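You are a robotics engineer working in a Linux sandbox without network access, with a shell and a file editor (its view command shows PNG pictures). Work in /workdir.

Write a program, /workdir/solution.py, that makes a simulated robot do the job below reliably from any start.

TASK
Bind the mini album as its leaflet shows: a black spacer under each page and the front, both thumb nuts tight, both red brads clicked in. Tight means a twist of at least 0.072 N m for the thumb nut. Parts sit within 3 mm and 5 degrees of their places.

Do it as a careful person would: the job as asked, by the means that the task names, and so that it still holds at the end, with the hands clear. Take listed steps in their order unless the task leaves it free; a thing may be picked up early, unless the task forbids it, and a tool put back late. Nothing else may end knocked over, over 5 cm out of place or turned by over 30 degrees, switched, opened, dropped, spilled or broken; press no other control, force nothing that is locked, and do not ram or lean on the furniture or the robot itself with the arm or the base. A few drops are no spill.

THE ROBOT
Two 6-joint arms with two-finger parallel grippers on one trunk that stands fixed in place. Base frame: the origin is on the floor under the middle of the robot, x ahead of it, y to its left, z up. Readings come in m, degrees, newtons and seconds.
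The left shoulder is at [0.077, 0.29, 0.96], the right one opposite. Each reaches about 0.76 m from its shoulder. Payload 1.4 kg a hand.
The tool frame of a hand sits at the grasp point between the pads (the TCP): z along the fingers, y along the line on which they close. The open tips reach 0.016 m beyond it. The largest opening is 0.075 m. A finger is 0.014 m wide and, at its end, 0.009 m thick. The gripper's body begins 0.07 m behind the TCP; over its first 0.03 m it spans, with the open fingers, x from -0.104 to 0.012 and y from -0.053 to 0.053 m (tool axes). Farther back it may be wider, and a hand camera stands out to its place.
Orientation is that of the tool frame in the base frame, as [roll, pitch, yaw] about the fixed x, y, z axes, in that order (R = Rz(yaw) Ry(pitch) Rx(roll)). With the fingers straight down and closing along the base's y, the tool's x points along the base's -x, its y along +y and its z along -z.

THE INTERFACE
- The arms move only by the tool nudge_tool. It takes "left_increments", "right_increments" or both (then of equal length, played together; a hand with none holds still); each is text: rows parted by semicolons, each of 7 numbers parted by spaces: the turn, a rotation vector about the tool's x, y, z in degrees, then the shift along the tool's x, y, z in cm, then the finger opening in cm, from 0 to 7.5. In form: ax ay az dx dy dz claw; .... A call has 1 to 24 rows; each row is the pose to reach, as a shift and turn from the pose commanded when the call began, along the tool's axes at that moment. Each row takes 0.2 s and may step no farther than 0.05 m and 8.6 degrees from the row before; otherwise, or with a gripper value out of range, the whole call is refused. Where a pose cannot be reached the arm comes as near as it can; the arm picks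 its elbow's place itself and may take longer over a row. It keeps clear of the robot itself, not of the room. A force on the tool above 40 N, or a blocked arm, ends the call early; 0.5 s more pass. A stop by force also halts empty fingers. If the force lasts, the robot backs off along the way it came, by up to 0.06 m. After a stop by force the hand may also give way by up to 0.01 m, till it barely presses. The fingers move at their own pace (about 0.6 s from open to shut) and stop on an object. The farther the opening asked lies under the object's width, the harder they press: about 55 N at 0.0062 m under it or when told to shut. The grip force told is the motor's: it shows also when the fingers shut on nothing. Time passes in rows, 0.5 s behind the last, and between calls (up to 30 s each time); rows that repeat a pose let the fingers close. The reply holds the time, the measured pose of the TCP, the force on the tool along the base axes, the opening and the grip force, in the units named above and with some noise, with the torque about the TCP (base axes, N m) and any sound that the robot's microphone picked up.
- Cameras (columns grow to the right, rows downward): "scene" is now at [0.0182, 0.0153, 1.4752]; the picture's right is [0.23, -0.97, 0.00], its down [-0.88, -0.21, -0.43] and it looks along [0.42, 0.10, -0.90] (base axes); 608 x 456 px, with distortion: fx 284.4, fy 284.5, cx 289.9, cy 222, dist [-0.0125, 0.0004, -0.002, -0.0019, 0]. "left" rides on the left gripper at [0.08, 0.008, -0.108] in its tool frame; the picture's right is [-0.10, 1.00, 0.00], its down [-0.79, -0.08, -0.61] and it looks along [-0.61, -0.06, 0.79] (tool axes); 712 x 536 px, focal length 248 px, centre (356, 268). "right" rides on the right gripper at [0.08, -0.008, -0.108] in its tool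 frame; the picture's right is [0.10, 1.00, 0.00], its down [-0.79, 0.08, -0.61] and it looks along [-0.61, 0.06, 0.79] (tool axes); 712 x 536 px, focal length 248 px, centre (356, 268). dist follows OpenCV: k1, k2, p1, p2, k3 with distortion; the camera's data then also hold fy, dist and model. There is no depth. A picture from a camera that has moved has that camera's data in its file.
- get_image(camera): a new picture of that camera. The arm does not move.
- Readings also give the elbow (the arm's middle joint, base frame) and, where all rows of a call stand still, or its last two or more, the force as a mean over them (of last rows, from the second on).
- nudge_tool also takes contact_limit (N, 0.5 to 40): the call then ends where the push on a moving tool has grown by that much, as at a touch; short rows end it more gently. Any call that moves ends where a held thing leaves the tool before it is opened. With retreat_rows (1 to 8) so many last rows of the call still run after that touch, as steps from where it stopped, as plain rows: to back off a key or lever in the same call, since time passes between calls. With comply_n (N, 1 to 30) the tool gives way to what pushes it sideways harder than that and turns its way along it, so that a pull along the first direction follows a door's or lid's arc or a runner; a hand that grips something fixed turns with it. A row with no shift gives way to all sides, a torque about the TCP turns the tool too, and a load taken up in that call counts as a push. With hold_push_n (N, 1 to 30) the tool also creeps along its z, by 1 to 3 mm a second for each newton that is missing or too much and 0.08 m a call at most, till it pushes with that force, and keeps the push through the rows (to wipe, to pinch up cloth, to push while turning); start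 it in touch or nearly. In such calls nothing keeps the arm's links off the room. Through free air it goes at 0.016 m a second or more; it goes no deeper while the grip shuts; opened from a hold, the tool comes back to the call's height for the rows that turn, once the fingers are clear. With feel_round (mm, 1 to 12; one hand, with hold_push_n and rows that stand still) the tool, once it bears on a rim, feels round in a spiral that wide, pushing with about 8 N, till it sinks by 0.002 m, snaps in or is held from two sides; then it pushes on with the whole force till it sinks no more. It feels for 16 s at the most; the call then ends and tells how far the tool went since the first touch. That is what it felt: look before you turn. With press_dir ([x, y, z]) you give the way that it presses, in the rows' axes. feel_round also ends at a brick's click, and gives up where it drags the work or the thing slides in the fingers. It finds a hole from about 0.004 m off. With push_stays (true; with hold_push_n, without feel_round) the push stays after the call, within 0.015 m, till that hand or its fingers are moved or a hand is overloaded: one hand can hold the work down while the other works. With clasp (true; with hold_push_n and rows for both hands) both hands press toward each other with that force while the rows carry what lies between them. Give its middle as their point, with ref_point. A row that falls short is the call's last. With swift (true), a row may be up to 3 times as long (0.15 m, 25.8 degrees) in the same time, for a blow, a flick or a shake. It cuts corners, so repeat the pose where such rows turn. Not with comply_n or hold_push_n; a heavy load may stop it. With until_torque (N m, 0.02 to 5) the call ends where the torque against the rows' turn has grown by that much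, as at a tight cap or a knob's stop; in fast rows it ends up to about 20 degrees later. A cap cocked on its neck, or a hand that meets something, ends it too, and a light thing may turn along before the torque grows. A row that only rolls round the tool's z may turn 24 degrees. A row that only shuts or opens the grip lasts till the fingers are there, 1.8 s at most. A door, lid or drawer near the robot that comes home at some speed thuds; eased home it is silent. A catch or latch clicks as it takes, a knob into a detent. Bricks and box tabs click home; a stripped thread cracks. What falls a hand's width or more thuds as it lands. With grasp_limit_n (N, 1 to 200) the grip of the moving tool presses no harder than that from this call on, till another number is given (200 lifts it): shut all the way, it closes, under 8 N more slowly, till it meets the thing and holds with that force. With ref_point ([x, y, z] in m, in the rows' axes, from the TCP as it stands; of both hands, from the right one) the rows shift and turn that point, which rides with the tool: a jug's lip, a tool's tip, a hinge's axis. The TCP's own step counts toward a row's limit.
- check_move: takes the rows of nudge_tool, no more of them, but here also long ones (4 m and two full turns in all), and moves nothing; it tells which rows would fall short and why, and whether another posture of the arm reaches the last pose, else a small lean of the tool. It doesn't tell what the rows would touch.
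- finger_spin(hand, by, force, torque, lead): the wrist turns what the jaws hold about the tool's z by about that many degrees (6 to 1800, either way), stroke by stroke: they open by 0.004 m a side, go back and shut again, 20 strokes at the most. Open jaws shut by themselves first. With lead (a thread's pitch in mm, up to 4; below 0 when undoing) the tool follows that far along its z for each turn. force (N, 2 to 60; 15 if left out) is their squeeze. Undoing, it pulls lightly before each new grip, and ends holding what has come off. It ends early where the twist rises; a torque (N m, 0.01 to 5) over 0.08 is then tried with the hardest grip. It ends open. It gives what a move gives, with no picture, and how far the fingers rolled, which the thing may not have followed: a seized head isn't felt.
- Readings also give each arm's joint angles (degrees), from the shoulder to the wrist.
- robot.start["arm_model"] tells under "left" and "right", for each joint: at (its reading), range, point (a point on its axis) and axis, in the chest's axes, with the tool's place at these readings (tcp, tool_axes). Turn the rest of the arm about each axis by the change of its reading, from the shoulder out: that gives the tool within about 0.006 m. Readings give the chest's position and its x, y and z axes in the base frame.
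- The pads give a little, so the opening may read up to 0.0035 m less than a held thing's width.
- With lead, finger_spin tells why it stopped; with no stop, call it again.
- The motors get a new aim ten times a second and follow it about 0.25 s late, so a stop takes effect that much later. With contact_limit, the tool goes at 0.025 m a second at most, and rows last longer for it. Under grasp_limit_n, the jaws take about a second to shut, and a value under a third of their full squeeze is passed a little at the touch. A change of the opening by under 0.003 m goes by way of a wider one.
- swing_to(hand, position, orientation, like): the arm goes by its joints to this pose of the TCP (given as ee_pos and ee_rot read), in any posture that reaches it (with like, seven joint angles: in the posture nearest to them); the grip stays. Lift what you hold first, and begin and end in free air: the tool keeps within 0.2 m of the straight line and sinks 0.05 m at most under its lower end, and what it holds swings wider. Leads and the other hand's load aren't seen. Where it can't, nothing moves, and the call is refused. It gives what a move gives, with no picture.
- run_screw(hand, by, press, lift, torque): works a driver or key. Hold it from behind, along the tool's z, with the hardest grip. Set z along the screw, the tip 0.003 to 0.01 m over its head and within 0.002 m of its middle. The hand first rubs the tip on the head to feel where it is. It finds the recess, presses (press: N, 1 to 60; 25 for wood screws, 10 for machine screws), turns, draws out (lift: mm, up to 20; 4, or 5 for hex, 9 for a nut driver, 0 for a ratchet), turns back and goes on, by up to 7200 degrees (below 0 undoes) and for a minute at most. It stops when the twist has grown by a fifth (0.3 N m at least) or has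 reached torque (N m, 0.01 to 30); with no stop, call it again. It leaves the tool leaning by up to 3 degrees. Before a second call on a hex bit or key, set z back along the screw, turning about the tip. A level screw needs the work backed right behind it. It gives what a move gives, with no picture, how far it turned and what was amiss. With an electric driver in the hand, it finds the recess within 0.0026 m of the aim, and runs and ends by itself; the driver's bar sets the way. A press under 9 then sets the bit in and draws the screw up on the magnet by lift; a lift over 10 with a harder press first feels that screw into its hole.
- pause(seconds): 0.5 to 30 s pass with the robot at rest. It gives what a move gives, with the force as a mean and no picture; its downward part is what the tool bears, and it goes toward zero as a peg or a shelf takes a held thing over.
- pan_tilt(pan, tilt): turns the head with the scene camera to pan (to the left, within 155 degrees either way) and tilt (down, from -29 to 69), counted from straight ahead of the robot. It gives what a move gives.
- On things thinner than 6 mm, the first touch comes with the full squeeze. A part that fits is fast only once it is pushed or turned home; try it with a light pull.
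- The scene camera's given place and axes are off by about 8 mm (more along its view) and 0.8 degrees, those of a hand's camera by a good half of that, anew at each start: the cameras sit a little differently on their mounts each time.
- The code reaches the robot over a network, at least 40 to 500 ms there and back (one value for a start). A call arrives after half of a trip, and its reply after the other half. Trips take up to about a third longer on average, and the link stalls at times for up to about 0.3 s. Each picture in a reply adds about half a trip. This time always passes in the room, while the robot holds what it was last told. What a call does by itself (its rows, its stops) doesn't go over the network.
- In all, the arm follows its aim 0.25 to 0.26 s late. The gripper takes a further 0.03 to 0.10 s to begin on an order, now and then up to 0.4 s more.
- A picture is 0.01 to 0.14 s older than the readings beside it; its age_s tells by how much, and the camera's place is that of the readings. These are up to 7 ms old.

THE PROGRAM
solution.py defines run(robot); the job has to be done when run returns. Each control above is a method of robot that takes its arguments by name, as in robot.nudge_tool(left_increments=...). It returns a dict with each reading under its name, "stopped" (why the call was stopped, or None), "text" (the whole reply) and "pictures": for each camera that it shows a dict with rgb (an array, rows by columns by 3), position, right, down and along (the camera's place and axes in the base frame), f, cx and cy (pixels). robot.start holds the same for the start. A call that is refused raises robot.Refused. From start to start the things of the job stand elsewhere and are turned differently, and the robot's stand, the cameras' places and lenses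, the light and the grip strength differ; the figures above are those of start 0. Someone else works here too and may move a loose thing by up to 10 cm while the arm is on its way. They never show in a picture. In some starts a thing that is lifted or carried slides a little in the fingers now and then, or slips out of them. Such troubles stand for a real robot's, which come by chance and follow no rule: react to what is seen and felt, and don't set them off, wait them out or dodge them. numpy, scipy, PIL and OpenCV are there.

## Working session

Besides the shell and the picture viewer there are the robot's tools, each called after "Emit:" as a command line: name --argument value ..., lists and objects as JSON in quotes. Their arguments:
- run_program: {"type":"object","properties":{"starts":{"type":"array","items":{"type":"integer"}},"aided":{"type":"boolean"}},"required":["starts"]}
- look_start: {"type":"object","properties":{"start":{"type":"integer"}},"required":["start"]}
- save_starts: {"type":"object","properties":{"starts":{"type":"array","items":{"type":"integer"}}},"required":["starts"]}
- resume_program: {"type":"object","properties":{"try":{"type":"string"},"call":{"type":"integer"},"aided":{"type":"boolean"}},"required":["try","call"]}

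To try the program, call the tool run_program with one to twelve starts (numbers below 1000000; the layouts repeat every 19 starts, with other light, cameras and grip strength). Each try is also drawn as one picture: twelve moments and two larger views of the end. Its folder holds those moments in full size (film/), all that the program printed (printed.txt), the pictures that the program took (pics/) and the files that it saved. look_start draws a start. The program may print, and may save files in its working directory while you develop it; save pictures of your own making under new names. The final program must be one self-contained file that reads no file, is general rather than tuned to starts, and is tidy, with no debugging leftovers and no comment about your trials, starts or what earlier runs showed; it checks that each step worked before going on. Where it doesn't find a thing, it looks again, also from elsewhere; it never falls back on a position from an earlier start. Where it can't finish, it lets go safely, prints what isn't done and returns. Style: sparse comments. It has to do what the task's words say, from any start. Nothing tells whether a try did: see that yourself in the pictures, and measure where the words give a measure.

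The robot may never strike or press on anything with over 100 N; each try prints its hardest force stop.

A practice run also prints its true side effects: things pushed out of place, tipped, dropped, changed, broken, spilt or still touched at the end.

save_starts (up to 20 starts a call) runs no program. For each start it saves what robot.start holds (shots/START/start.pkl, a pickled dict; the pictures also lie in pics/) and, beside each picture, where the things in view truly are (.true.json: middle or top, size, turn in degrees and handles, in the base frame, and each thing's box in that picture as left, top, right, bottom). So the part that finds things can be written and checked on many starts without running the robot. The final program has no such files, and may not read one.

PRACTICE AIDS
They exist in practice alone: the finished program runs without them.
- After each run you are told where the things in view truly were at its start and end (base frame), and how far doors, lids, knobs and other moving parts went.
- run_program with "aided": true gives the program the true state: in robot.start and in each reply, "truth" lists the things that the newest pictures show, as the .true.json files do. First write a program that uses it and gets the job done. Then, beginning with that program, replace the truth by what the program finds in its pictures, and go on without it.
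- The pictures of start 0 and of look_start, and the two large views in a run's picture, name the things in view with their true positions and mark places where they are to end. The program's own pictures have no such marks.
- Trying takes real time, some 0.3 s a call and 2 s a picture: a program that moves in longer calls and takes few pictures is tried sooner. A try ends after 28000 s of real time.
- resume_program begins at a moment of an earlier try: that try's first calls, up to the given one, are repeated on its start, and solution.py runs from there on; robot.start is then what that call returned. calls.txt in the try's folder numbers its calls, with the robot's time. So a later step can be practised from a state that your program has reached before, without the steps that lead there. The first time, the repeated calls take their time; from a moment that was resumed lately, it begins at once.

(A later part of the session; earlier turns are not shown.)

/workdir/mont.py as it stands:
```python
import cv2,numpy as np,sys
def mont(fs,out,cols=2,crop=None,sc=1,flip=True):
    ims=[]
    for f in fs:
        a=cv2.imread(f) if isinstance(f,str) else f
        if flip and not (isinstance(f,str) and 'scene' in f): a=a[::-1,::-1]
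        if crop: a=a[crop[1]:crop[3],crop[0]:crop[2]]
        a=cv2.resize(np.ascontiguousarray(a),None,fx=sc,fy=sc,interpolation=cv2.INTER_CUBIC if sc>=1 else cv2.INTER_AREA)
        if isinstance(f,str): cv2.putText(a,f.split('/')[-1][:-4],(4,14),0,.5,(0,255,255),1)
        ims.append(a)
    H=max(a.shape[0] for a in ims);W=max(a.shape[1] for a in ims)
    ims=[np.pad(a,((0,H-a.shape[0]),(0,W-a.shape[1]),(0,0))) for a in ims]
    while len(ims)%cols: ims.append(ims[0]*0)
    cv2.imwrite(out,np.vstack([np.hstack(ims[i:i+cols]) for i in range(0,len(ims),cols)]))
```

Emit:
run_program --starts '[0,3,7,12]'

```text
start 0: the program ran to its end; ended at 166 s after 90 calls; force stops 0; side effects: album blue is still touched; picture: runs/009_start0/film.png
truly, at the start (base frame, m): spacer strip middle [0.412, 0.16, 0.76], turned 38.0 degrees; album page middle [0.259, 0.115, 0.761], turned -143.0 degrees; spacer strip middle [0.441, 0.123, 0.76], turned 38.0 degrees; album page middle [0.59, -0.182, 0.761], turned 58.0 degrees; spacer strip middle [0.47, 0.086, 0.76], turned 38.0 degrees; album page middle [0.514, -0.134, 0.761], turned 58.0 degrees; spacer strip middle [0.498, 0.049, 0.76], turned 38.0 degrees; album page middle [0.206, 0.188, 0.761], turned -143.0 degrees; spacer strip middle [0.527, 0.012, 0.76], turned 38.0 degrees; album front middle [0.328, 0.275, 0.759], turned -45.0 degrees; thumb nut middle [0.578, -0.046, 0.752], turned -148.0 degrees; berry brad middle [0.624, -0.009, 0.757], turned -148.0 degrees; thumb nut middle [0.683, -0.138, 0.752], turned -134.0 degrees; berry brad middle [0.65, -0.052, 0.757], turned -148.0 degrees; page rest middle [0.233, 0.152, 0.751], turned -53.0 degrees; album back middle [0.377, -0.026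, 0.778], turned -45.0 degrees
truly, at the end (base frame, m): spacer strip middle [0.412, 0.16, 0.76], turned 38.0 degrees; album page middle [0.361, -0.049, 0.796], turned -63.0 degrees; spacer strip middle [0.441, 0.123, 0.76], turned 38.0 degrees; spacer strip middle [0.47, 0.086, 0.76], turned 38.0 degrees; album page middle [0.514, -0.134, 0.761], turned 58.0 degrees; spacer strip middle [0.498, 0.049, 0.76], turned 38.0 degrees; album page middle [0.206, 0.188, 0.761], turned -143.0 degrees; spacer strip middle [0.38, -0.019, 0.765], turned -34.0 degrees; album front middle [0.328, 0.275, 0.759], turned -45.0 degrees; thumb nut middle [0.683, -0.138, 0.752], turned -134.0 degrees; album back middle [0.369, -0.036, 0.781], turned -34.0 degrees; spacer rest middle [0.47, 0.086, 0.751], turned -52.0 degrees; page rest middle [0.233, 0.152, 0.751], turned -53.0 degrees; red gift box right lid wing middle [0.205, 0.432, 0.746], turned to 0.0 degrees (shut 90.0, open 0.0); cover rest middle [0.328, 0.275, 0.751], turned 45.0 degrees; red gift box right inner wall middle [0.145, 0.279, 0.746], turned to 0.0 degrees (shut 90.0, open 0.0)
truly, parts that move: red gift box right lid wing turns from 90 (shut) to 0 (open) degrees: 0 at the start, 0 to 0 on the way, 0 at the end; red gift box right inner wall turns from 90 (shut) to 0 (open) degrees: 0 at the start, 0 to 0 on the way, 0 at the end
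the blue is not in the fingers
a, **k)
             ~~^^^^^^^^^^^^^^^
  File "solution.py", line 987, in recover
    arm.rise(self.album[2, 3] + 80 * MM)
    ~~~~~~~~^^^^^^^^^^^^^^^^^^^^^^^^^^^^
  File "solution.py", line 563, in rise
    self.go(moved(self.tool(), (0, 0, gap)), tries=1, pace=20 * MM)
    ~~~~~~~^^^^^^^^^^^^^^^^^^^^^^^^^^^^^^^^^^^^^^^^^^^^^^^^^^^^^^^^
  File "solution.py", line 1219, in f
    try: r = f0(self, *a, **k)
             ~~^^^^^^^^^^^^^^^
  File "solution.py", line 551, in go
    raise Trouble('the %s arm was stopped: %s' % (self.side, stopped))
<run_path>.Trouble: the right arm was stopped: stopped in row 4 (right hand): the held thing left the tool; the commanded pose is now the measured one

start 3: the program ran to its end; ended at 944 s after 605 calls; force stops 0; side effects: none; picture: runs/009_start3/film.png
truly, at the start (base frame, m): spacer strip middle [0.411, 0.158, 0.76], turned 40.0 degrees; album page middle [0.268, 0.111, 0.761], turned -138.0 degrees; spacer strip middle [0.441, 0.122, 0.76], turned 40.0 degrees; album page middle [0.556, -0.195, 0.761], turned 50.0 degrees; spacer strip middle [0.471, 0.086, 0.76], turned 40.0 degrees; album page middle [0.487, -0.137, 0.761], turned 50.0 degrees; spacer strip middle [0.501, 0.05, 0.76], turned 40.0 degrees; album page middle [0.208, 0.178, 0.761], turned -138.0 degrees; spacer strip middle [0.532, 0.014, 0.76], turned 40.0 degrees; album front middle [0.3, 0.264, 0.759], turned -51.0 degrees; thumb nut middle [0.592, -0.1, 0.752], turned -112.0 degrees; berry brad middle [0.637, -0.021, 0.757], turned -139.0 degrees; thumb nut middle [0.652, -0.123, 0.752], turned -115.0 degrees; berry brad middle [0.67, -0.059, 0.757], turned -139.0 degrees; page rest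 middle [0.238, 0.144, 0.751], turned -48.0 degrees; cover rest middle [0.3, 0.264, 0.751], turned 39.0 degrees
truly, at the end (base frame, m): spacer strip middle [0.392, -0.012, 0.785], turned -45.0 degrees; album page middle [0.378, -0.026, 0.767], turned -45.0 degrees; spacer strip middle [0.392, -0.011, 0.779], turned -45.0 degrees; album page middle [0.377, -0.027, 0.772], turned -45.0 degrees; spacer strip middle [0.392, -0.012, 0.774], turned -45.0 degrees; album page middle [0.377, -0.026, 0.778], turned -45.0 degrees; spacer strip middle [0.392, -0.012, 0.768], turned -45.0 degrees; album page middle [0.377, -0.026, 0.784], turned -45.0 degrees; spacer strip middle [0.392, -0.012, 0.762], turned -45.0 degrees; album front middle [0.377, -0.026, 0.788], turned -46.0 degrees; thumb nut middle [0.372, -0.032, 0.797], turned -113.0 degrees; berry brad middle [0.637, -0.021, 0.757], turned -139.0 degrees; thumb nut middle [0.652, -0.123, 0.752], turned -115.0 degrees; berry brad middle [0.67, -0.059, 0.757], turned -139.0 degrees; album back middle [0.377, -0.026, 0.778], turned -45.0 degrees; spacer rest middle [0.471, 0.086, 0.751], turned -50.0 degrees
truly, parts that move: red gift box right lid wing turns from 90 (shut) to 0 (open) degrees: 0 at the start, 0 to 0 on the way, 0 at the end; red gift box right back ear turns from 90 (shut) to 0 (open) degrees: 0 at the start, 0 to 0 on the way, 0 at the end
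not home spacer
not home spacer
Traceback (most recent call last):
  File "solution.py", line 1302, in run
    if _STATE is None: _run0(robot)
                       ~~~~~^^^^^^^
  File "solution.py", line 1146, in run
    Job(robot).work()
    ~~~~~~~~~~~~~~~^^
  File "solution.py", line 1005, in work
    raise Trouble('the %s is not fitted' % part.name)
<run_path>.Trouble: the nut is not fitted

start 7: the program ran to its end; ended at 1074 s after 702 calls; force stops 1, the hardest at 40 N; side effects: none; picture: runs/009_start7/film.png
truly, at the start (base frame, m): spacer strip middle [0.422, 0.133, 0.76], turned 48.0 degrees; album page middle [0.257, 0.102, 0.761], turned -153.0 degrees; spacer strip middle [0.458, 0.102, 0.76], turned 48.0 degrees; album page middle [0.579, -0.232, 0.761], turned 46.0 degrees; spacer strip middle [0.493, 0.071, 0.76], turned 48.0 degrees; album page middle [0.514, -0.169, 0.761], turned 46.0 degrees; spacer strip middle [0.528, 0.04, 0.76], turned 48.0 degrees; album page middle [0.217, 0.183, 0.761], turned -153.0 degrees; spacer strip middle [0.563, 0.008, 0.76], turned 48.0 degrees; album front middle [0.339, 0.239, 0.759], turned -36.0 degrees; thumb nut middle [0.486, -0.093, 0.752], turned -125.0 degrees; berry brad middle [0.679, -0.069, 0.757], turned -114.0 degrees; thumb nut middle [0.608, -0.128, 0.752], turned -150.0 degrees; berry brad middle [0.724, -0.09, 0.757], turned -114.0 degrees; page rest middle [0.237, 0.142, 0.751], turned -63.0 degrees; cover rest middle [0.339, 0.239, 0.751], turned 54.0 degrees
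truly, at the end (base frame, m): spacer strip middle [0.392, -0.012, 0.785], turned -45.0 degrees; album page middle [0.378, -0.027, 0.767], turned -44.0 degrees; spacer strip middle [0.392, -0.012, 0.779], turned -45.0 degrees; album page middle [0.377, -0.026, 0.772], turned -45.0 degrees; spacer strip middle [0.392, -0.012, 0.774], turned -45.0 degrees; album page middle [0.378, -0.027, 0.778], turned -45.0 degrees; spacer strip middle [0.392, -0.012, 0.768], turned -45.0 degrees; album page middle [0.378, -0.027, 0.784], turned -45.0 degrees; spacer strip middle [0.392, -0.012, 0.762], turned -45.0 degrees; album front middle [0.378, -0.026, 0.789], turned -46.0 degrees; thumb nut middle [0.364, 0.017, 0.802], turned 145.0 degrees; berry brad middle [0.679, -0.069, 0.757], turned -114.0 degrees; thumb nut middle [0.42, -0.04, 0.802], turned 97.0 degrees; album back middle [0.377, -0.026, 0.778], turned -45.0 degrees; spacer rest middle [0.493, 0.071, 0.751], turned -42.0 degrees; page rest middle [0.237, 0.142, 0.751], turned -63.0 degrees
truly, parts that move: red gift box right lid wing turns from 90 (shut) to 0 (open) degrees: 0 at the start, 0 to 0 on the way, 0 at the end; red gift box right back ear turns from 90 (shut) to 0 (open) degrees: 0 at the start, 0 to 0 on the way, 0 at the end; red gift box right inner wall turns from 90 (shut) to 0 (open) degrees: 0 at the start, 0 to 0 on the way, 0 at the end
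not home blue
the right arm was stopped: stopped in row 4 (right hand): the force on the tool passed its limit at 40 N (the readings are from after the stop); the commanded pose is now the measured one
not home spacer
not home front
t: 904.6
left_ee_pos: [0.2569, 0.3687, 0.9986]
left_ee_rot: [179.8, 1.9, 176.4]
left_wrist_force: [0.4, -0.1, -0.1]
left_mean force: [-0.17, 0.11, -0.08]
left_wrist_torque: [-0.02, -0.02, 0.04]
left_gripper_width: 0.0658
left_grip_force: 0.0
left_joint angles: [-15.6, -6.5, 0.0, 106.2, 78.4, 89.6, -19.2]
left_elbow: [0.0487, 0.2952, 1.2224]
right_ee_pos: [0.3645, 0.0173, 0.8096]
right_ee_rot: [178 [ 0.73  2.24 -3.24]
t: 1057.5
left_ee_pos: [0.2569, 0.3687, 0.9986]
left_ee_rot: [179.8, 1.9, 176.4]
left_wrist_force: [-0.3, -1.5, -0.3]
left_mean force: [0.31, 0.08, 0.13]
left_wrist_torque: [0.0, 0.0, -0.02]
left_gripper_width: 0.0658
left_grip_force: 0.3
left_joint angles: [-15.6, -6.5, 0.0, 106.2, 78.4, 89.6, -19.2]
left_elbow: [0.0487, 0.2952, 1.2224]
right_ee_pos: [0.4328, -0.0356, 0.8095]
right_ee_rot: [178.9 [ 7.15 10.27 -5.09]
the brad lies out of reach
the brad lies out of reach
the brad lies out of reach
the brad lies out of reach
the brad lies out of reach
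Traceback (most recent call last):
  File "solution.py", line 1302, in run
    if _STATE is None: _run0(robot)
                       ~~~~~^^^^^^^
  File "solution.py", line 1146, in run
    Job(robot).work()
    ~~~~~~~~~~~~~~~^^
  File "solution.py", line 1005, in work
    raise Trouble('the %s is not fitted' % part.name)
<run_path>.Trouble: the brad is not fitted

start 12: the program ran to its end; ended at 61 s after 13 calls; force stops 0; side effects: none; picture: runs/009_start12/film.png
truly, at the start (base frame, m): spacer strip middle [0.425, 0.152, 0.76], turned 44.0 degrees; album page middle [0.27, 0.079, 0.761], turned -139.0 degrees; spacer strip middle [0.457, 0.118, 0.76], turned 44.0 degrees; album page middle [0.604, -0.207, 0.761], turned 50.0 degrees; spacer strip middle [0.49, 0.084, 0.76], turned 44.0 degrees; album page middle [0.534, -0.149, 0.761], turned 50.0 degrees; spacer strip middle [0.522, 0.051, 0.76], turned 44.0 degrees; album page middle [0.211, 0.147, 0.761], turned -139.0 degrees; spacer strip middle [0.555, 0.017, 0.76], turned 44.0 degrees; album front middle [0.319, 0.282, 0.759], turned -50.0 degrees; thumb nut middle [0.582, -0.047, 0.752], turned -137.0 degrees; berry brad middle [0.614, -0.009, 0.757], turned -141.0 degrees; thumb nut middle [0.672, -0.133, 0.752], turned -141.0 degrees; berry brad middle [0.646, -0.048, 0.757], turned -141.0 degrees; page rest middle [0.24, 0.113, 0.751], turned -49.0 degrees; album back middle [0.377, -0.026, 0.778], turned -45.0 degrees
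truly, at the end (base frame, m): spacer strip middle [0.425, 0.152, 0.76], turned 44.0 degrees; album page middle [0.27, 0.079, 0.761], turned -139.0 degrees; spacer strip middle [0.457, 0.118, 0.76], turned 44.0 degrees; album page middle [0.604, -0.207, 0.761], turned 50.0 degrees; spacer strip middle [0.49, 0.084, 0.76], turned 44.0 degrees; album page middle [0.534, -0.149, 0.761], turned 50.0 degrees; spacer strip middle [0.522, 0.051, 0.76], turned 44.0 degrees; album page middle [0.211, 0.147, 0.761], turned -139.0 degrees; spacer strip middle [0.555, 0.017, 0.76], turned 44.0 degrees; album front middle [0.319, 0.282, 0.759], turned -50.0 degrees; thumb nut middle [0.672, -0.133, 0.752], turned -141.0 degrees; album back middle [0.377, -0.026, 0.778], turned -45.0 degrees; page rest middle [0.24, 0.113, 0.751], turned -49.0 degrees; spacer rest middle [0.49, 0.084, 0.751], turned -46.0 degrees; cover rest middle [0.319, 0.282, 0.751], turned 40.0 degrees; page rest middle [0.569, -0.178, 0.751], turned -40.0 degrees
truly, parts that move: red gift box right lid wing turns from 90 (shut) to 0 (open) degrees: 0 at the start, 0 to 0 on the way, 0 at the end
Traceback (most recent call last):
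  File "solution.py", line 1302, in run
    if _STATE is None: _run0(robot)
                       ~~~~~^^^^^^^
  File "solution.py", line 1146, in run
    Job(robot).work()
    ~~~~~~~~~~~~~~~^^
  File "solution.py", line 993, in work
    self.calibrate(arm)
    ~~~~~~~~~~~~~~^^^^^
  File "solution.py", line 1219, in f
    try: r = f0(self, *a, **k)
             ~~^^^^^^^^^^^^^^^
  File "solution.py", line 795, in calibrate
    raise Trouble('the %s camera does not make out the album' % arm.side)
<run_path>.Trouble: the left camera does not make out the album
```

```bash
cd /workdir; sed -n '/==== blue/,$p' runs/009_start0/trace.txt | cut -c1-190 | head -70; echo; cut -c1-150 runs/009_start12/trace.txt | sed -n '14,40p'
```

```text
  114  bind ==== blue call 51
  114   plan -> blue cost 28 right grip [-45.   0.  11.] tilt 10
  116    go -> [374.  -8. 845.] x1 off [0.6  0.44 0.34] [ 0.07 -0.16 -0.05] F [0.2, -0.9, 0.4] w 74.9
  120    go -> [285. 140. 845.] x1 off [-1.75  0.35  0.02] [0.07 0.06 0.19] F [-0.4, -0.3, -0.6] w 74.9
  122    go -> [285. 140. 833.] x2 off [1.59 1.75 2.73] [ 0.24 -0.18  0.07] F [4.1, 9.6, -0.2] w 74.9
  122      o020 blue 0.96 445 [-0.04  0.01 -0.01 -0.08 -0.04  0.02] (2 fits)
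  122    sight -> True [247.2 117.1 780. ] yaw -143.7 lean 0.4
  124    go -> [284. 144. 805.] x1 off [-0.18 -0.43 -0.85] [ 0.18 -0.22 -0.31] F [4.2, 5.5, 0.6] w 74.9
  124      o021 blue 0.96 508 [-0.4  -0.49 -0.22 -0.12  0.15 -0.05] 
  124    sight -> True [247.3 117.7 779.7] yaw -143.7 lean 0.3
  126    go -> [284. 144. 791.] x1 off [-0.66 -0.46 -0.25] [-0.05  0.04  0.16] F [-0.7, -2.4, 1.2] w 74.9
  128    grip -> w 57.3 f 26.0
  129    go -> [283. 144. 800.] x1 off [-0.02  1.09  4.59] [0.35 0.02 0.12] F [0.8, 1.4, -0.6] w 57.3
  129   take -> True
  131   go -> [283. 145. 845.] x1 off [-0.16 -0.92 -2.63] [-0.28  0.04 -0.  ] F [-1.5, -1.6, -0.4] w 57.3
  135   go -> [326.  -2. 845.] x1 off [-0.92  0.58  0.88] [ 0.28  0.2  -0.33] F [3.0, 2.3, -1.0] w 57.3
  136   go -> [326.  -2. 840.] x1 off [-0.66 -0.92 -2.42] [-0.14  0.04  0.24] F [0.5, -0.3, 1.9] w 57.3
  136     o022 blue 0.96 460 [ 1.03 -0.11  0.24  0.27  0.25  0.26] 
  136     o022 walnut 0.94 120 [-0.9  -0.16 -0.12 -1.05 -0.01  0.13] 
  136   learn [-0.9  -0.16 -0.12 -1.05 -0.01  0.13] -> [-0.52  0.1   0.05 -0.47  0.01 -0.01]
  136   check -> [  1.48 -11.58  12.31   1.47 -11.07  12.05]
  145   go -> [333.   6. 828.] x7 off [5.05 4.66 1.51] [ 1.05 -1.44  0.17] F [2.9, 2.5, 9.7] w 57.4
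  145     o023 blue 0.96 460 [ 0.01 -0.06 -0.12 -0.33  0.17  0.08] 
  145     o023 walnut 0.95 117 [-0.  0. -0.  0. -0. -0.] (2 fits)
  145   learn [-12.72  -3.96  -0.23   0.03   0.04   0.19] -> [-13.14  -1.1   -1.77   0.54   0.03   0.13]
  145   check -> [-0.19  9.54  2.98 -0.19  9.8   3.14]
  153   go -> [333.   6. 828.] x7 off [ 5.96  5.78 -1.33] [ 1.36 -1.2  -0.29] F [4.3, 3.2, 9.5] w 57.4
  153     o024 blue 0.96 460 [-0.01  0.   -0.01 -0.03 -0.01 -0.  ] 
  153     o024 walnut 1.0 114 [ 0.29 -1.7   0.43 -0.12 -0.06  0.25] 
  153   learn [ 0.29 -1.7   0.43 -0.12 -0.06  0.25] -> [ 0.12 -0.02  0.29  0.17 -0.13  0.16]
  153   check -> [ 0.01 10.12  1.44  0.01  9.6   1.39]
  164   go -> [333.   6. 828.] x7 off [-0.5   1.08  1.27] [0.17 0.05 0.07] F [4.9, 4.4, -1.8] w 47.8
  164   check TROUBLE the blue is not in the fingers
  164   bind TROUBLE the blue is not in the fingers
  164  recover blue
  166   TEXT stopped in row 4 (right hand): the held thing left the tool; the commanded pose is now the measured one
  166   STOPPED stopped in row 4 (right hand): the held thing left the tool; the commanded pose is now the measured one
  166   go TROUBLE the right arm was stopped: stopped in row 4 (right hand): the held thing left the tool; the commanded pose is now the measured one
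  166   recover TROUBLE the right arm was stopped: stopped in row 4 (right hand): the held thing left the tool; the commanded pose is now the measured one
  166  Traceback (most recent call last):
  File "solution.py", line 999, in work
    if steps.get(part.name, self.bind)(part):
       ~~~~~~~~~~~~~~~~~~~~~~~~~~~~~~~^^^^^^
  File "solution.py", line 1219, in f
    try: r = f0(self, *a, **k)
             ~~^^^^^^^^^^^^^^^
  File "solution.py", line 968, in bind
    self.thread(arm, sheet, goal)
    ~~~~~~~~~~~^^^^^^^^^^^^^^^^^^
  File "solution.py", line 911, in thread
    self.check(arm, sheet)
    ~~~~~~~~~~^^^^^^^^^^^^
  File "solution.py", line 1219, in f
    try: r = f0(self, *a, **k)
             ~~^^^^^^^^^^^^^^^
  File "solution.py", line 842, in check
    return self.sight_album(arm, self.sight_held(arm, part))
                                 ~~~~~~~~~~~~~~~^^^^^^^^^^^
  File "solution.py", line 826, in sight_held
    raise Trouble('the %s is not in the fingers' % part.name)
<run_path>.Trouble: the blue is not in the fingers

During handling of the above exception, another exception occurred:

Traceback (most recent call last):
  File "solution.py", line 1302, in run
    if _STATE is None: _run0(robot)
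                       ~~~~~^^^^^^^
  File "solution.py", line 1146, in run
    Job(robot).work()

      front [313.5 312.5 744.6] yaw -48.0 lean 0.0
    6  find_album -> [377.5  -5.5 744.6] yaw -45.0 lean 0.0
   40   go -> [377.  -5. 865.] x1 off [ 4.59 -5.76  1.3 ] [-0.78  0.05  0.75] F [-6.4, 6.1, -0.7] w 74.9
   45     o002 walnut 0.71 464 [-0.17  0.06 -0.05  0.36 -0.34  0.16] (2 fits)
   45   go -> [391.  37. 835.] x1 off [0.16 3.56 2.1 ] [ 0.13 -0.04 -0.31] F [2.3, -2.0, -0.4] w 74.9
   50     o003 walnut 0.5 706 [-0.08 -0.14  0.46  0.15 -0.    0.03] (2 fits)
   50   go -> [421. -47. 840.] x1 off [ 0.45 -0.35 -1.2 ] [ 0.33 -0.05 -0.32] F [-1.0, 2.3, 1.1] w 74.9
   55     o004 walnut 0.58 675 [-0.41  0.05 -0.05 -0.18 -0.3   0.07] (2 fits)
   55   go -> [335. -20. 835.] x1 off [-1.44 -1.33  0.8 ] [-0.22  0.01 -0.03] F [3.9, -2.6, 0.2] w 74.9
   60     o005 walnut 0.65 655 [-0.03  0.42  1.27 -0.06 -1.13  0.38] (2 fits)
   60   go -> [349.  22. 830.] x1 off [ 0.57  0.81 -1.4 ] [ 0.14  0.14 -0.03] F [-2.5, 2.2, 0.0] w 74.9
   60     o006 walnut 0.59 428 [-0.15 -0.03  0.59 -0.06 -0.2  -0.14] (2 fits)
   60   calibrate TROUBLE the left camera does not make out the album
   60  Traceback (most recent call last):
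  File "solution.py", line 1302, in run
    if _STATE is None: _run0(robot)
                       ~~~~~^^^^^^^
  File "solution.py", line 1146, in run
    Job(robot).work()
    ~~~~~~~~~~~~~~~^^
  File "solution.py", line 993, in work
    self.calibrate(arm)
    ~~~~~~~~~~~~~~^^^^^
  File "solution.py", line 1219, in f
    try: r = f0(self, *a, **k)
             ~~^^^^^^^^^^^^^^^
  File "solution.py", line 795, in calibrate
```

View /workdir/runs/009_start0/film.png

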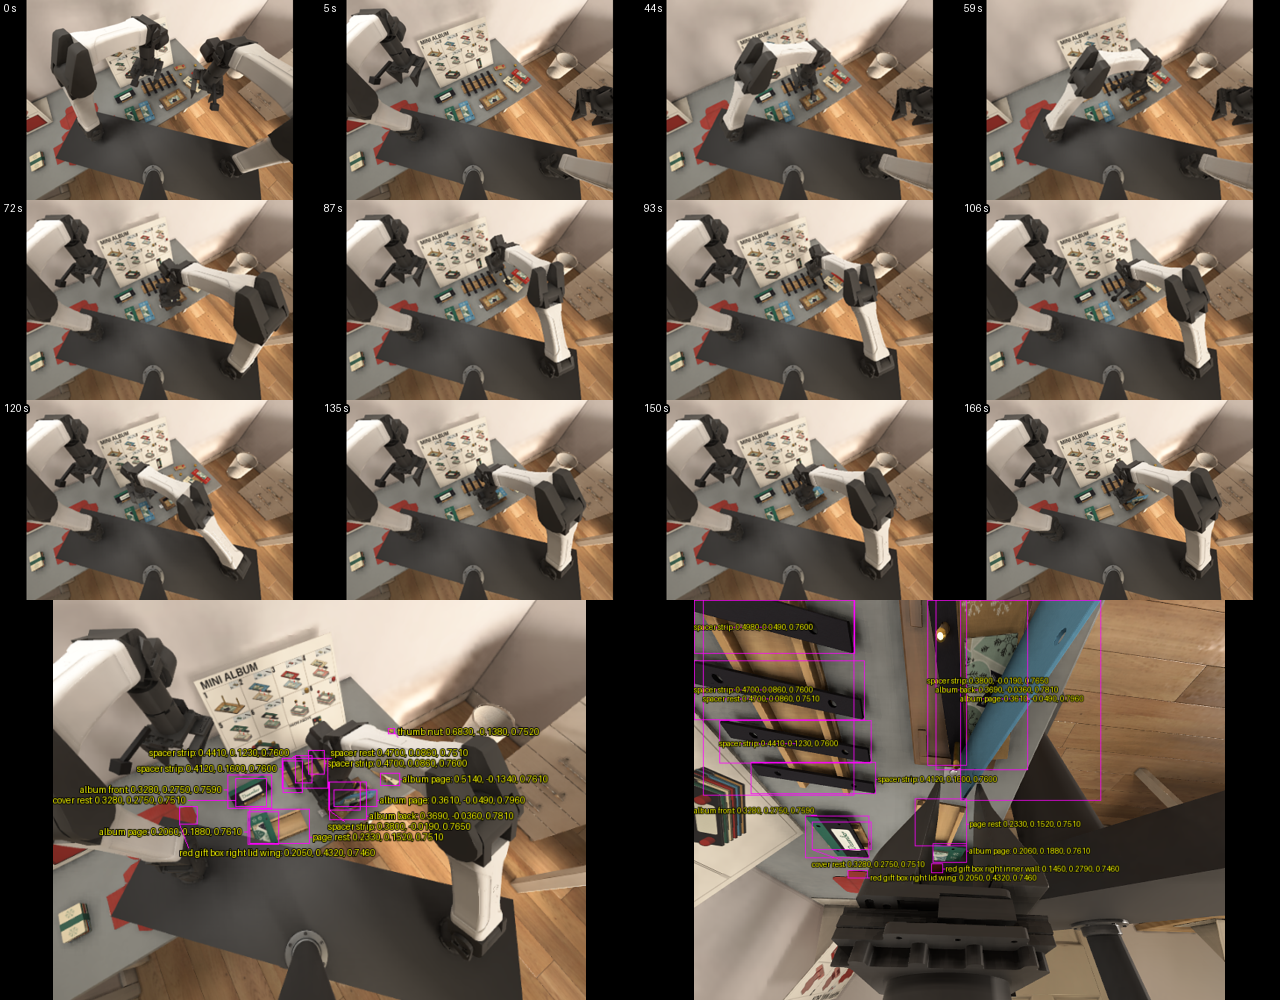

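```bash
cd /workdir && python3 -c "
from mont import *
mont(['runs/009_start0/o022.jpg','runs/009_start0/o023.jpg','runs/009_start12/o003.jpg','runs/009_start12/o005.jpg'],'v/a.png',2,sc=.85,flip=False)"
```

```text
(no output)
```

View /workdir/v/a.png

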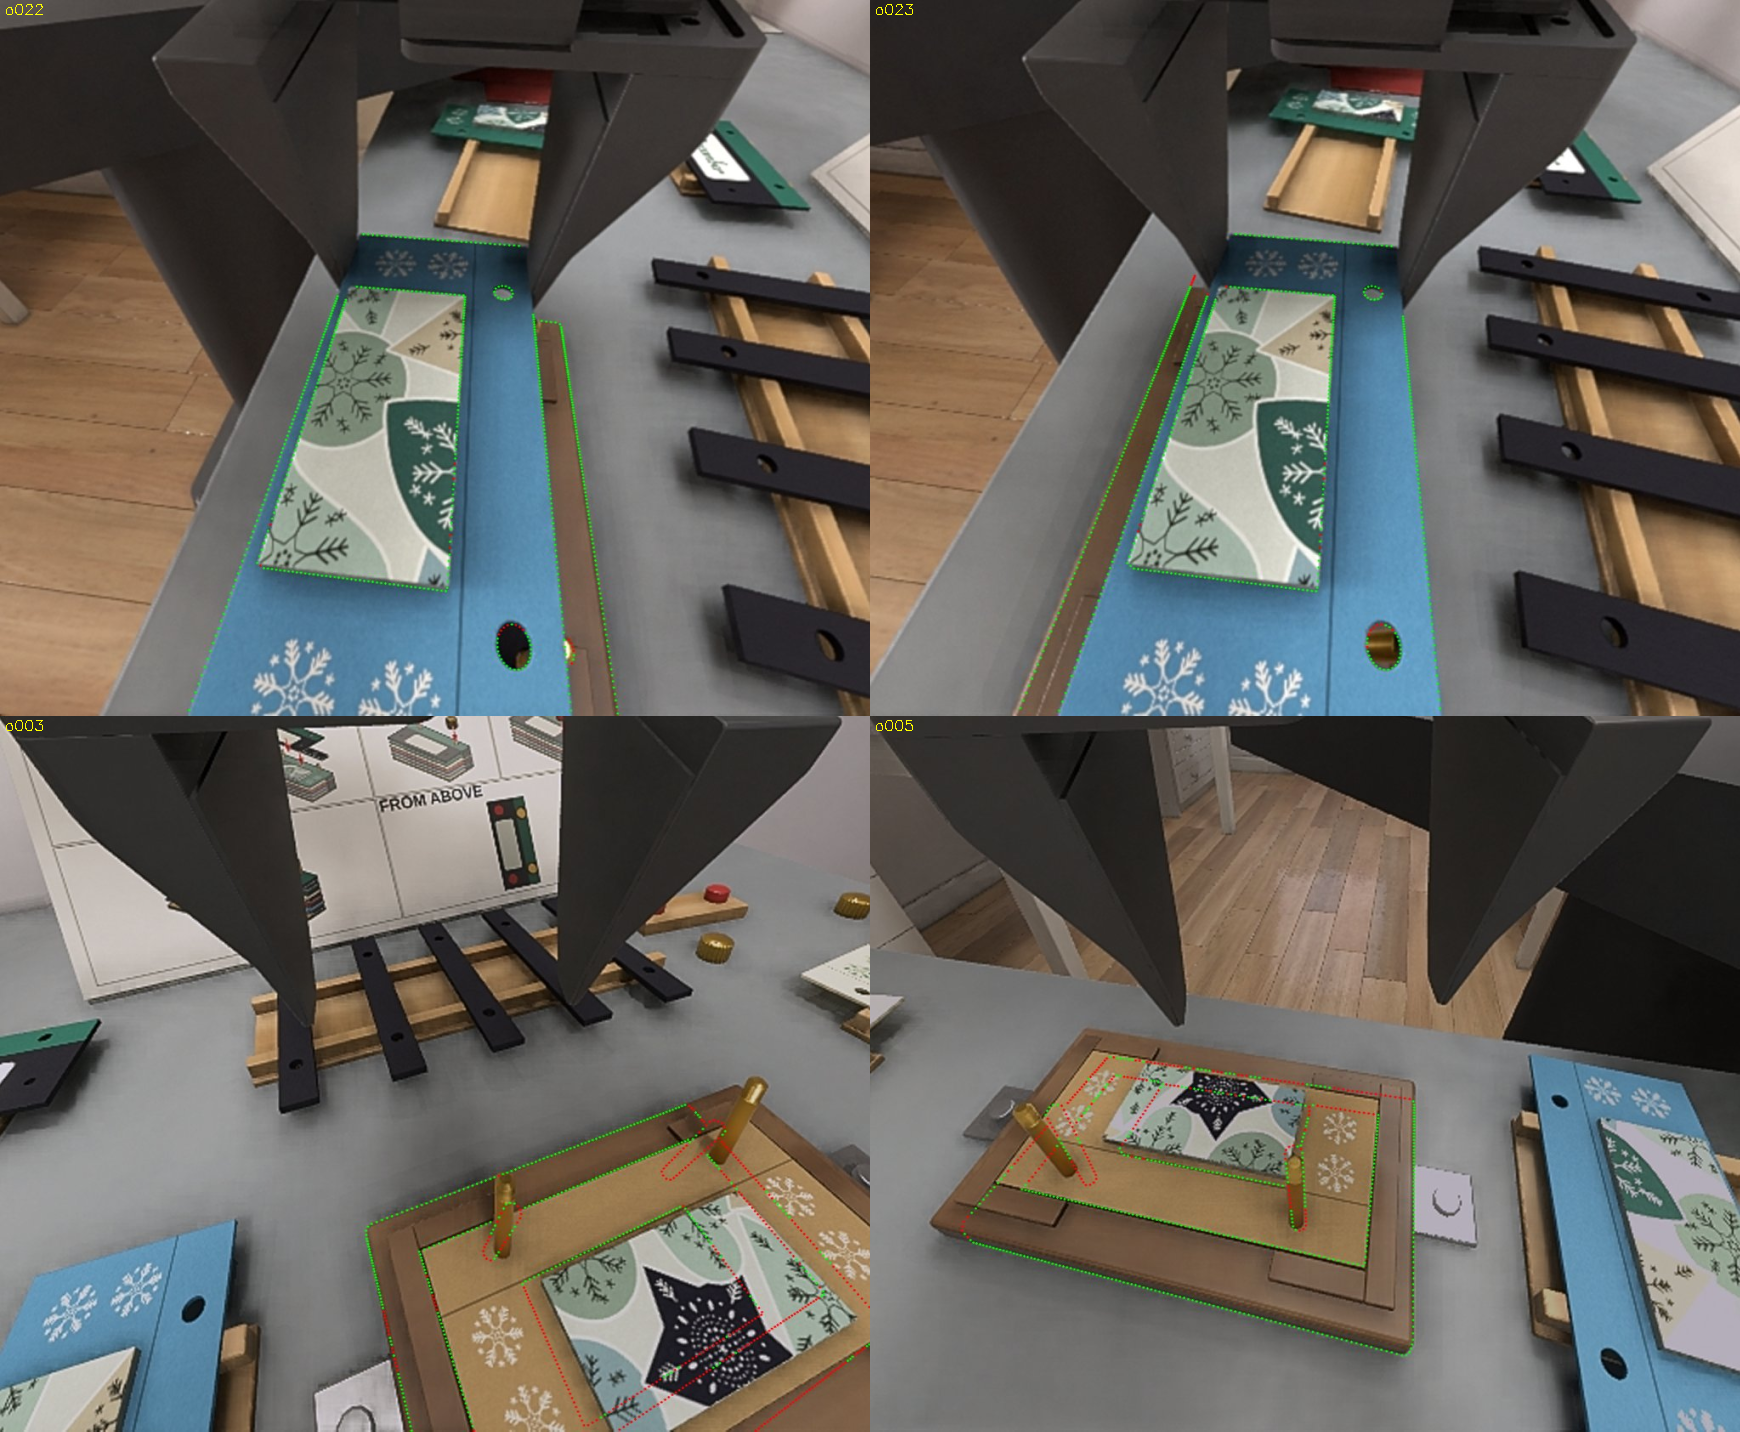

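```bash
cd /workdir && for s in 3 7; do echo S$s; grep -E "====|plan|check|TROUBLE|lies_home|STOPPED" runs/009_start$s/trace.txt | awk '/====/{printf "\n%s %s %s:",$1,$4,$6} /plan/{if($4!="None")printf " <%s %s>",$7,$NF} /check ->/{gsub(/[\[\]]/," ");printf " (%.1f %.1f %.1f|%.1f %.1f %.1f)",$4,$5,$6,$7,$8,$9} /lies_home/{printf " home=%s",$4} /TROUBLE|STOPPED/{printf " !!"}' | cut -c1-520; echo; done
```

```text
S3

86 spacer 25: <right 25> (-2.8 -10.8 13.8|-2.8 -11.9 15.7) (-0.3 -0.6 3.5|-0.3 -0.5 3.1) (-0.3 -1.9 -0.9|-0.3 -2.0 -0.5) (-0.0 0.1 5.6|-0.0 -0.1 6.2) (0.0 -0.4 1.2|0.0 -0.3 1.2) (0.5 1.6 -0.9|0.5 1.7 -0.7) (0.4 -0.6 7.3|0.4 -0.7 7.3) (0.1 -1.3 2.2|0.1 -1.3 2.3) (-0.1 0.4 1.9|-0.1 0.3 1.6) (0.4 0.7 -1.0|0.4 1.4 -0.5) (0.7 0.4 6.8|0.7 1.0 7.6) (-0.1 0.8 4.8|-0.1 0.7 4.5) (-0.7 0.4 2.3|-0.7 0.4 2.0) (-0.4 1.9 -0.6|-0.4 2.1 -0.4) (0.1 3.7 7.8|0.1 3.8 8.3) (0.9 -0.5 2.4|0.9 -0.9 2.0) (-0.8 -1.3 0.8|-0.8 -1.0 0.7) (0.6 -
207 blue 114: <left 15> (-1.9 -9.8 15.5|-1.9 -9.7 15.5) (0.1 -0.0 2.8|0.1 0.1 2.7) (0.6 0.0 -3.2|0.6 0.1 -2.2) home=True
251 spacer 139: <left 20> (0.2 -11.0 15.4|0.2 -11.2 16.4) (0.0 0.7 3.2|0.0 0.6 3.5) (-2.5 -0.8 0.2|-2.5 -0.2 -0.0) (-2.6 -1.1 3.8|-2.6 -0.7 3.3) (-0.9 -0.1 1.8|-0.9 0.5 1.3) (0.8 -0.0 1.3|0.8 -0.2 1.6) (0.1 -0.4 -5.9|0.1 -0.5 -5.9) home=True
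314 red 183: <right 15> (-1.0 -10.4 14.5|-1.0 -11.3 14.7) (-0.5 0.2 3.2|-0.5 0.0 3.3) (1.5 -1.6 -7.3|1.5 -1.2 -7.9) (0.9 -0.9 6.4|0.9 -0.5 6.2) (-0.2 -0.4 1.6|-0.2 -0.5 1.6) (-0.4 -1.3 -6.9|-0.4 -1.1 -6.5) home=True
374 spacer 220: <right 25> (-1.1 -9.5 14.8|-1.1 -9.4 14.7) (0.9 0.0 1.4|0.9 0.0 1.6) (0.3 0.6 1.9|0.3 0.5 2.0) (0.3 -0.3 -7.0|0.3 0.0 -6.7) home=False
424 cream 254: <right 10> (0.8 -11.0 12.9|0.8 -11.1 12.7) (1.0 -0.1 2.7|1.0 -0.1 2.2) (2.5 0.9 4.0|2.4 0.3 0.7) (-0.4 -0.1 1.7|-0.4 0.2 2.5) (-1.1 1.2 -0.9|-1.1 1.5 -2.2) (-0.7 -0.7 3.5|-0.7 -0.8 2.6) (-0.1 0.2 2.2|-0.1 0.4 2.3) (0.0 1.1 -1.5|0.0 1.3 -1.7) (0.3 0.3 3.9|0.3 0.4 3.6) (-0.8 -0.7 0.8|-0.8 -0.9 0.2) (-0.4 -0.0 0.5|-0.4 0.2 0.1) (0.3 -0.8 -6.0|0.3 -1.1 -6.1) home=True
515 spacer 322: <left 15> (0.9 -8.7 12.7|0.9 -9.5 12.6) (-0.6 0.0 1.9|-0.6 0.1 1.6) (-1.0 -1.0 -5.9|-1.0 -1.0 -6.0) home=True
557 green 349: <left 15> <left 0> <left -10>
594 green 368: <left 15> (-1.2 -13.1 11.6|-1.2 -13.3 11.5) (-0.6 0.6 -1.1|-0.6 0.9 -2.0) (0.8 -0.1 1.8|0.8 -0.1 0.9) (-0.4 0.7 -6.2|-0.4 0.8 -6.4) home=True
646 spacer 402: <left 15> (0.7 -11.1 14.5|0.7 -12.1 14.3) (0.5 -0.2 3.5|0.5 -0.1 4.0) (0.8 -0.2 -7.3|0.8 -0.1 -6.2) home=False
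685 front 428: <left 10> (0.7 -9.0 12.5|0.7 -9.1 12.1) (1.4 0.9 0.5|1.4 1.0 -0.7) (-0.3 0.3 4.5|-0.3 0.5 4.5) (1.4 0.8 0.7|1.4 0.8 0.2) (0.5 -1.0 -2.8|0.5 -0.9 -3.0) home=True
751 nut 469:
762 nut 474: <right 30> (40.4 -31.6 11.1|-0.6 -0.0 45.5) (40.2 -28.5 4.0|0.0 -0.2 45.6)
801 nut 501: <right 15> (40.8 -29.4 12.2|-0.2 -0.0 45.3) (40.0 -28.4 2.2|-0.1 0.2 45.5)
839 nut 529: <right 15> (42.1 -27.8 14.1|0.0 -0.2 45.4) (40.4 -29.2 2.9|-0.2 -0.2 45.4)
879 nut 558: <right 15> (39.3 -26.7 12.9|0.3 -0.2 45.6) (40.8 -27.5 3.0|0.0 -0.1 45.4)
906 nut 578: <right 15> (39.6 -28.9 11.8|-0.4 0.0 45.7) (39.4 -28.6 4.0|-0.1 0.1 45.5)

S7

81 spacer 25: <right 30> (-0.6 -10.5 14.1|-0.6 -10.6 13.9) (-0.5 -0.9 -0.6|-0.5 -0.4 -0.6) (-0.5 -0.0 3.1|-0.5 -0.1 3.1) (1.2 -0.3 -4.6|1.2 -0.3 -4.6) home=True
126 blue 61: <right 10> (1.2 -10.8 13.8|1.2 -9.9 14.2) (-0.1 -0.2 2.2|-0.1 -0.4 2.1) (-0.3 1.0 -5.2|-0.3 1.4 -4.5) home=False
160 spacer 85: <right 25> (-1.6 -10.6 12.7|-1.6 -10.6 12.9) (-0.2 -0.2 1.0|-0.2 -0.1 1.5) (-0.5 -1.6 -5.5|-0.5 -1.6 -6.5) (0.9 -0.5 6.2|0.9 -0.9 5.4) (0.1 0.3 2.4|0.1 0.2 2.5) (-2.6 -1.8 -3.6|-2.6 -1.4 -4.6) (-0.9 0.1 6.6|-0.9 0.3 6.5) (0.0 0.4 2.4|0.0 0.3 2.6) (0.7 -1.3 -6.5|0.7 -1.4 -7.0) (0.9 0.1 6.2|0.9 -0.0 5.8) (-1.1 -1.9 0.4|-1.1 -1.5 0.4) (0.4 0.0 1.8|0.4 0.0 1.8) (0.2 -0.5 -5.5|0.2 -0.4 -5.2) home=True
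229 red 143: <right 15> (-0.8 -10.2 13.6|-0.8 -9.5 14.4) (0.7 -0.5 2.9|0.7 -0.7 3.5) (-0.9 0.2 4.4|-0.9 -0.1 3.6) (-0.3 0.4 1.1|-0.3 0.8 0.3) (-0.5 -2.3 -5.6|-0.6 -1.9 -2.0) (-1.3 -1.2 5.9|-1.4 -0.7 9.9) (-0.4 0.4 2.8|-0.4 0.6 3.1) (-0.9 1.0 0.0|-0.9 0.5 1.5) (-0.4 -2.3 2.0|-0.4 -3.2 4.3) (0.2 -0.4 2.4|0.2 -1.1 1.3) (-1.7 -1.4 1.2|-1.7 -1.4 0.7) (-0.1 0.0 0.7|-0.1 -0.3 0.0) (-0.6 -0.3 -1.0|-0.6 -0.2 -1.7) (-1.0 0.2 6.3|-1.0 0.5 5.5) (0.9 -0.3 1.8|0.9 -0.5 1.8) (0.6 -0.4 1.5|0.6 -0.2 1.3) (-0.2 -0.9 -6.0|-0.2 -0.8 -
325 red 225: <right 15> (-0.5 -11.8 14.7|-0.5 -11.0 13.3) (-0.5 -0.4 2.3|-0.5 -0.4 1.9) (-0.5 -0.1 -4.5|-0.5 -0.4 -4.8) home=True
359 spacer 252: <right 25> (0.8 -9.8 14.2|0.8 -9.8 15.0) (0.1 -0.0 0.4|0.1 -0.2 0.7) (0.9 -0.4 -3.6|0.9 -0.4 -3.7) home=True
391 cream 276: <right 10> (1.6 -12.0 12.1|1.6 -12.1 11.6) (0.2 1.4 3.5|0.2 0.9 2.6) (0.0 -0.2 2.8|-0.0 -0.6 1.3) (-0.4 0.8 -1.8|-0.4 0.5 -4.4) (-0.5 2.1 8.7|-0.5 2.3 7.3) (-0.2 -0.1 1.9|-0.2 -0.5 0.7) (0.8 0.1 -5.1|0.8 0.2 -5.8) home=True
446 spacer 320: <right 20> (-2.2 -10.1 14.8|-2.2 -9.7 15.9) (-1.9 -1.7 2.7|-1.9 -1.1 2.5) (1.2 0.3 1.7|1.2 -0.0 2.6) (0.0 0.4 2.0|-0.0 0.1 2.4) (0.9 -0.6 -4.6|0.9 -0.3 -4.4) home=False
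491 green 356: <right -10> <right -10> <left -10>
526 green 375: <right -10> (0.0 -9.4 15.0|0.0 -9.4 16.0) (1.7 -0.1 3.4|1.7 -0.1 4.1) (-1.4 -1.0 -0.2|-1.4 -0.7 1.1) (0.6 -0.5 1.4|0.6 -0.6 1.1) (0.6 2.1 -1.3|0.6 2.2 -0.5) (-0.3 1.9 4.8|-0.3 2.0 5.6) (0.3 0.1 3.6|0.3 -0.2 3.8) (-0.4 -0.9 -3.2|-0.6 -1.1 -9.2) home=True
593 spacer 428: <right 20>
611 spacer 441: <left 15> (-3.7 -9.8 13.1|-3.7 -10.1 12.4) (0.1 -0.5 2.0|0.1 -0.5 2.4) (1.5 -0.5 -0.0|1.5 -0.3 0.7) (0.3 -0.4 10.4|0.3 -0.2 9.7) (-0.6 0.2 0.4|-0.6 0.1 0.5) (0.5 -0.2 -4.7|0.5 -0.2 -4.8) home=True
664 front 483: <left 10> (-1.5 -9.1 16.5|-1.5 -9.1 14.2) (0.1 -0.2 2.7|0.0 -0.7 1.7) (0.2 -0.2 2.5|0.2 0.1 1.3) (0.4 0.6 1.2|0.4 0.4 0.7) (-3.0 -0.5 5.5|-3.0 -0.1 3.7) (1.9 0.1 -1.1|1.8 -0.3 0.8) (-2.9 -1.0 5.5|-3.0 -0.9 3.3) (1.6 0.6 -7.5|1.6 0.3 -5.8) (-0.3 -1.1 6.9|-0.3 -1.4 7.6) (0.9 0.6 3.4|0.9 0.9 3.4) (0.4 -0.3 2.4|0.4 -0.2 2.1) (0.5 -0.1 1.8|0.5 -0.4 0.6) (-1.0 0.5 6.2|-1.0 0.2 4.1) (0.8 0.5 2.9|0.8 0.6 3.3) (2.7 0.0 2.1|2.7 0.1 3.0) (-0.4 0.2 3.3|-0.4 0.1 2.1) (-1.1 0.8 -7.7|-1.2 0.4 -6.7) home=False
778 nut 566:
789 nut 571: <right 15> (40.3 -29.2 10.6|-0.6 0.5 44.4) (40.0 -30.4 3.1|-0.3 0.3 44.7)
818 nut 596: <right 0> (-0.7 0.8 21.8|0.2 0.3 44.5) (-0.3 0.2 10.8|-1.1 0.8 44.8) (0.6 -0.0 6.5|0.3 -0.5 44.4)
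910 nut 623:
916 nut 627: <right 25> (-40.8 -30.3 9.9|0.1 -0.2 44.6) (-40.3 -28.8 3.0|0.3 -0.1 44.5)
943 nut 649: <right 0> (-0.3 -1.9 18.9|-1.2 0.4 44.1) (-0.8 0.4 10.8|-0.5 0.1 44.5) (0.8 0.3 11.5|-0.4 0.1 44.1) (0.4 -0.1 10.0|-0.7 0.0 44.4) (0.9 -0.1 8.5|-0.0 0.1 44.5)
1062 brad 695:
1073 brad 702: !!
1073 brad 702: !!
1073 brad 702: !!
1073 brad 702: !!
1073 brad 702: !!
```

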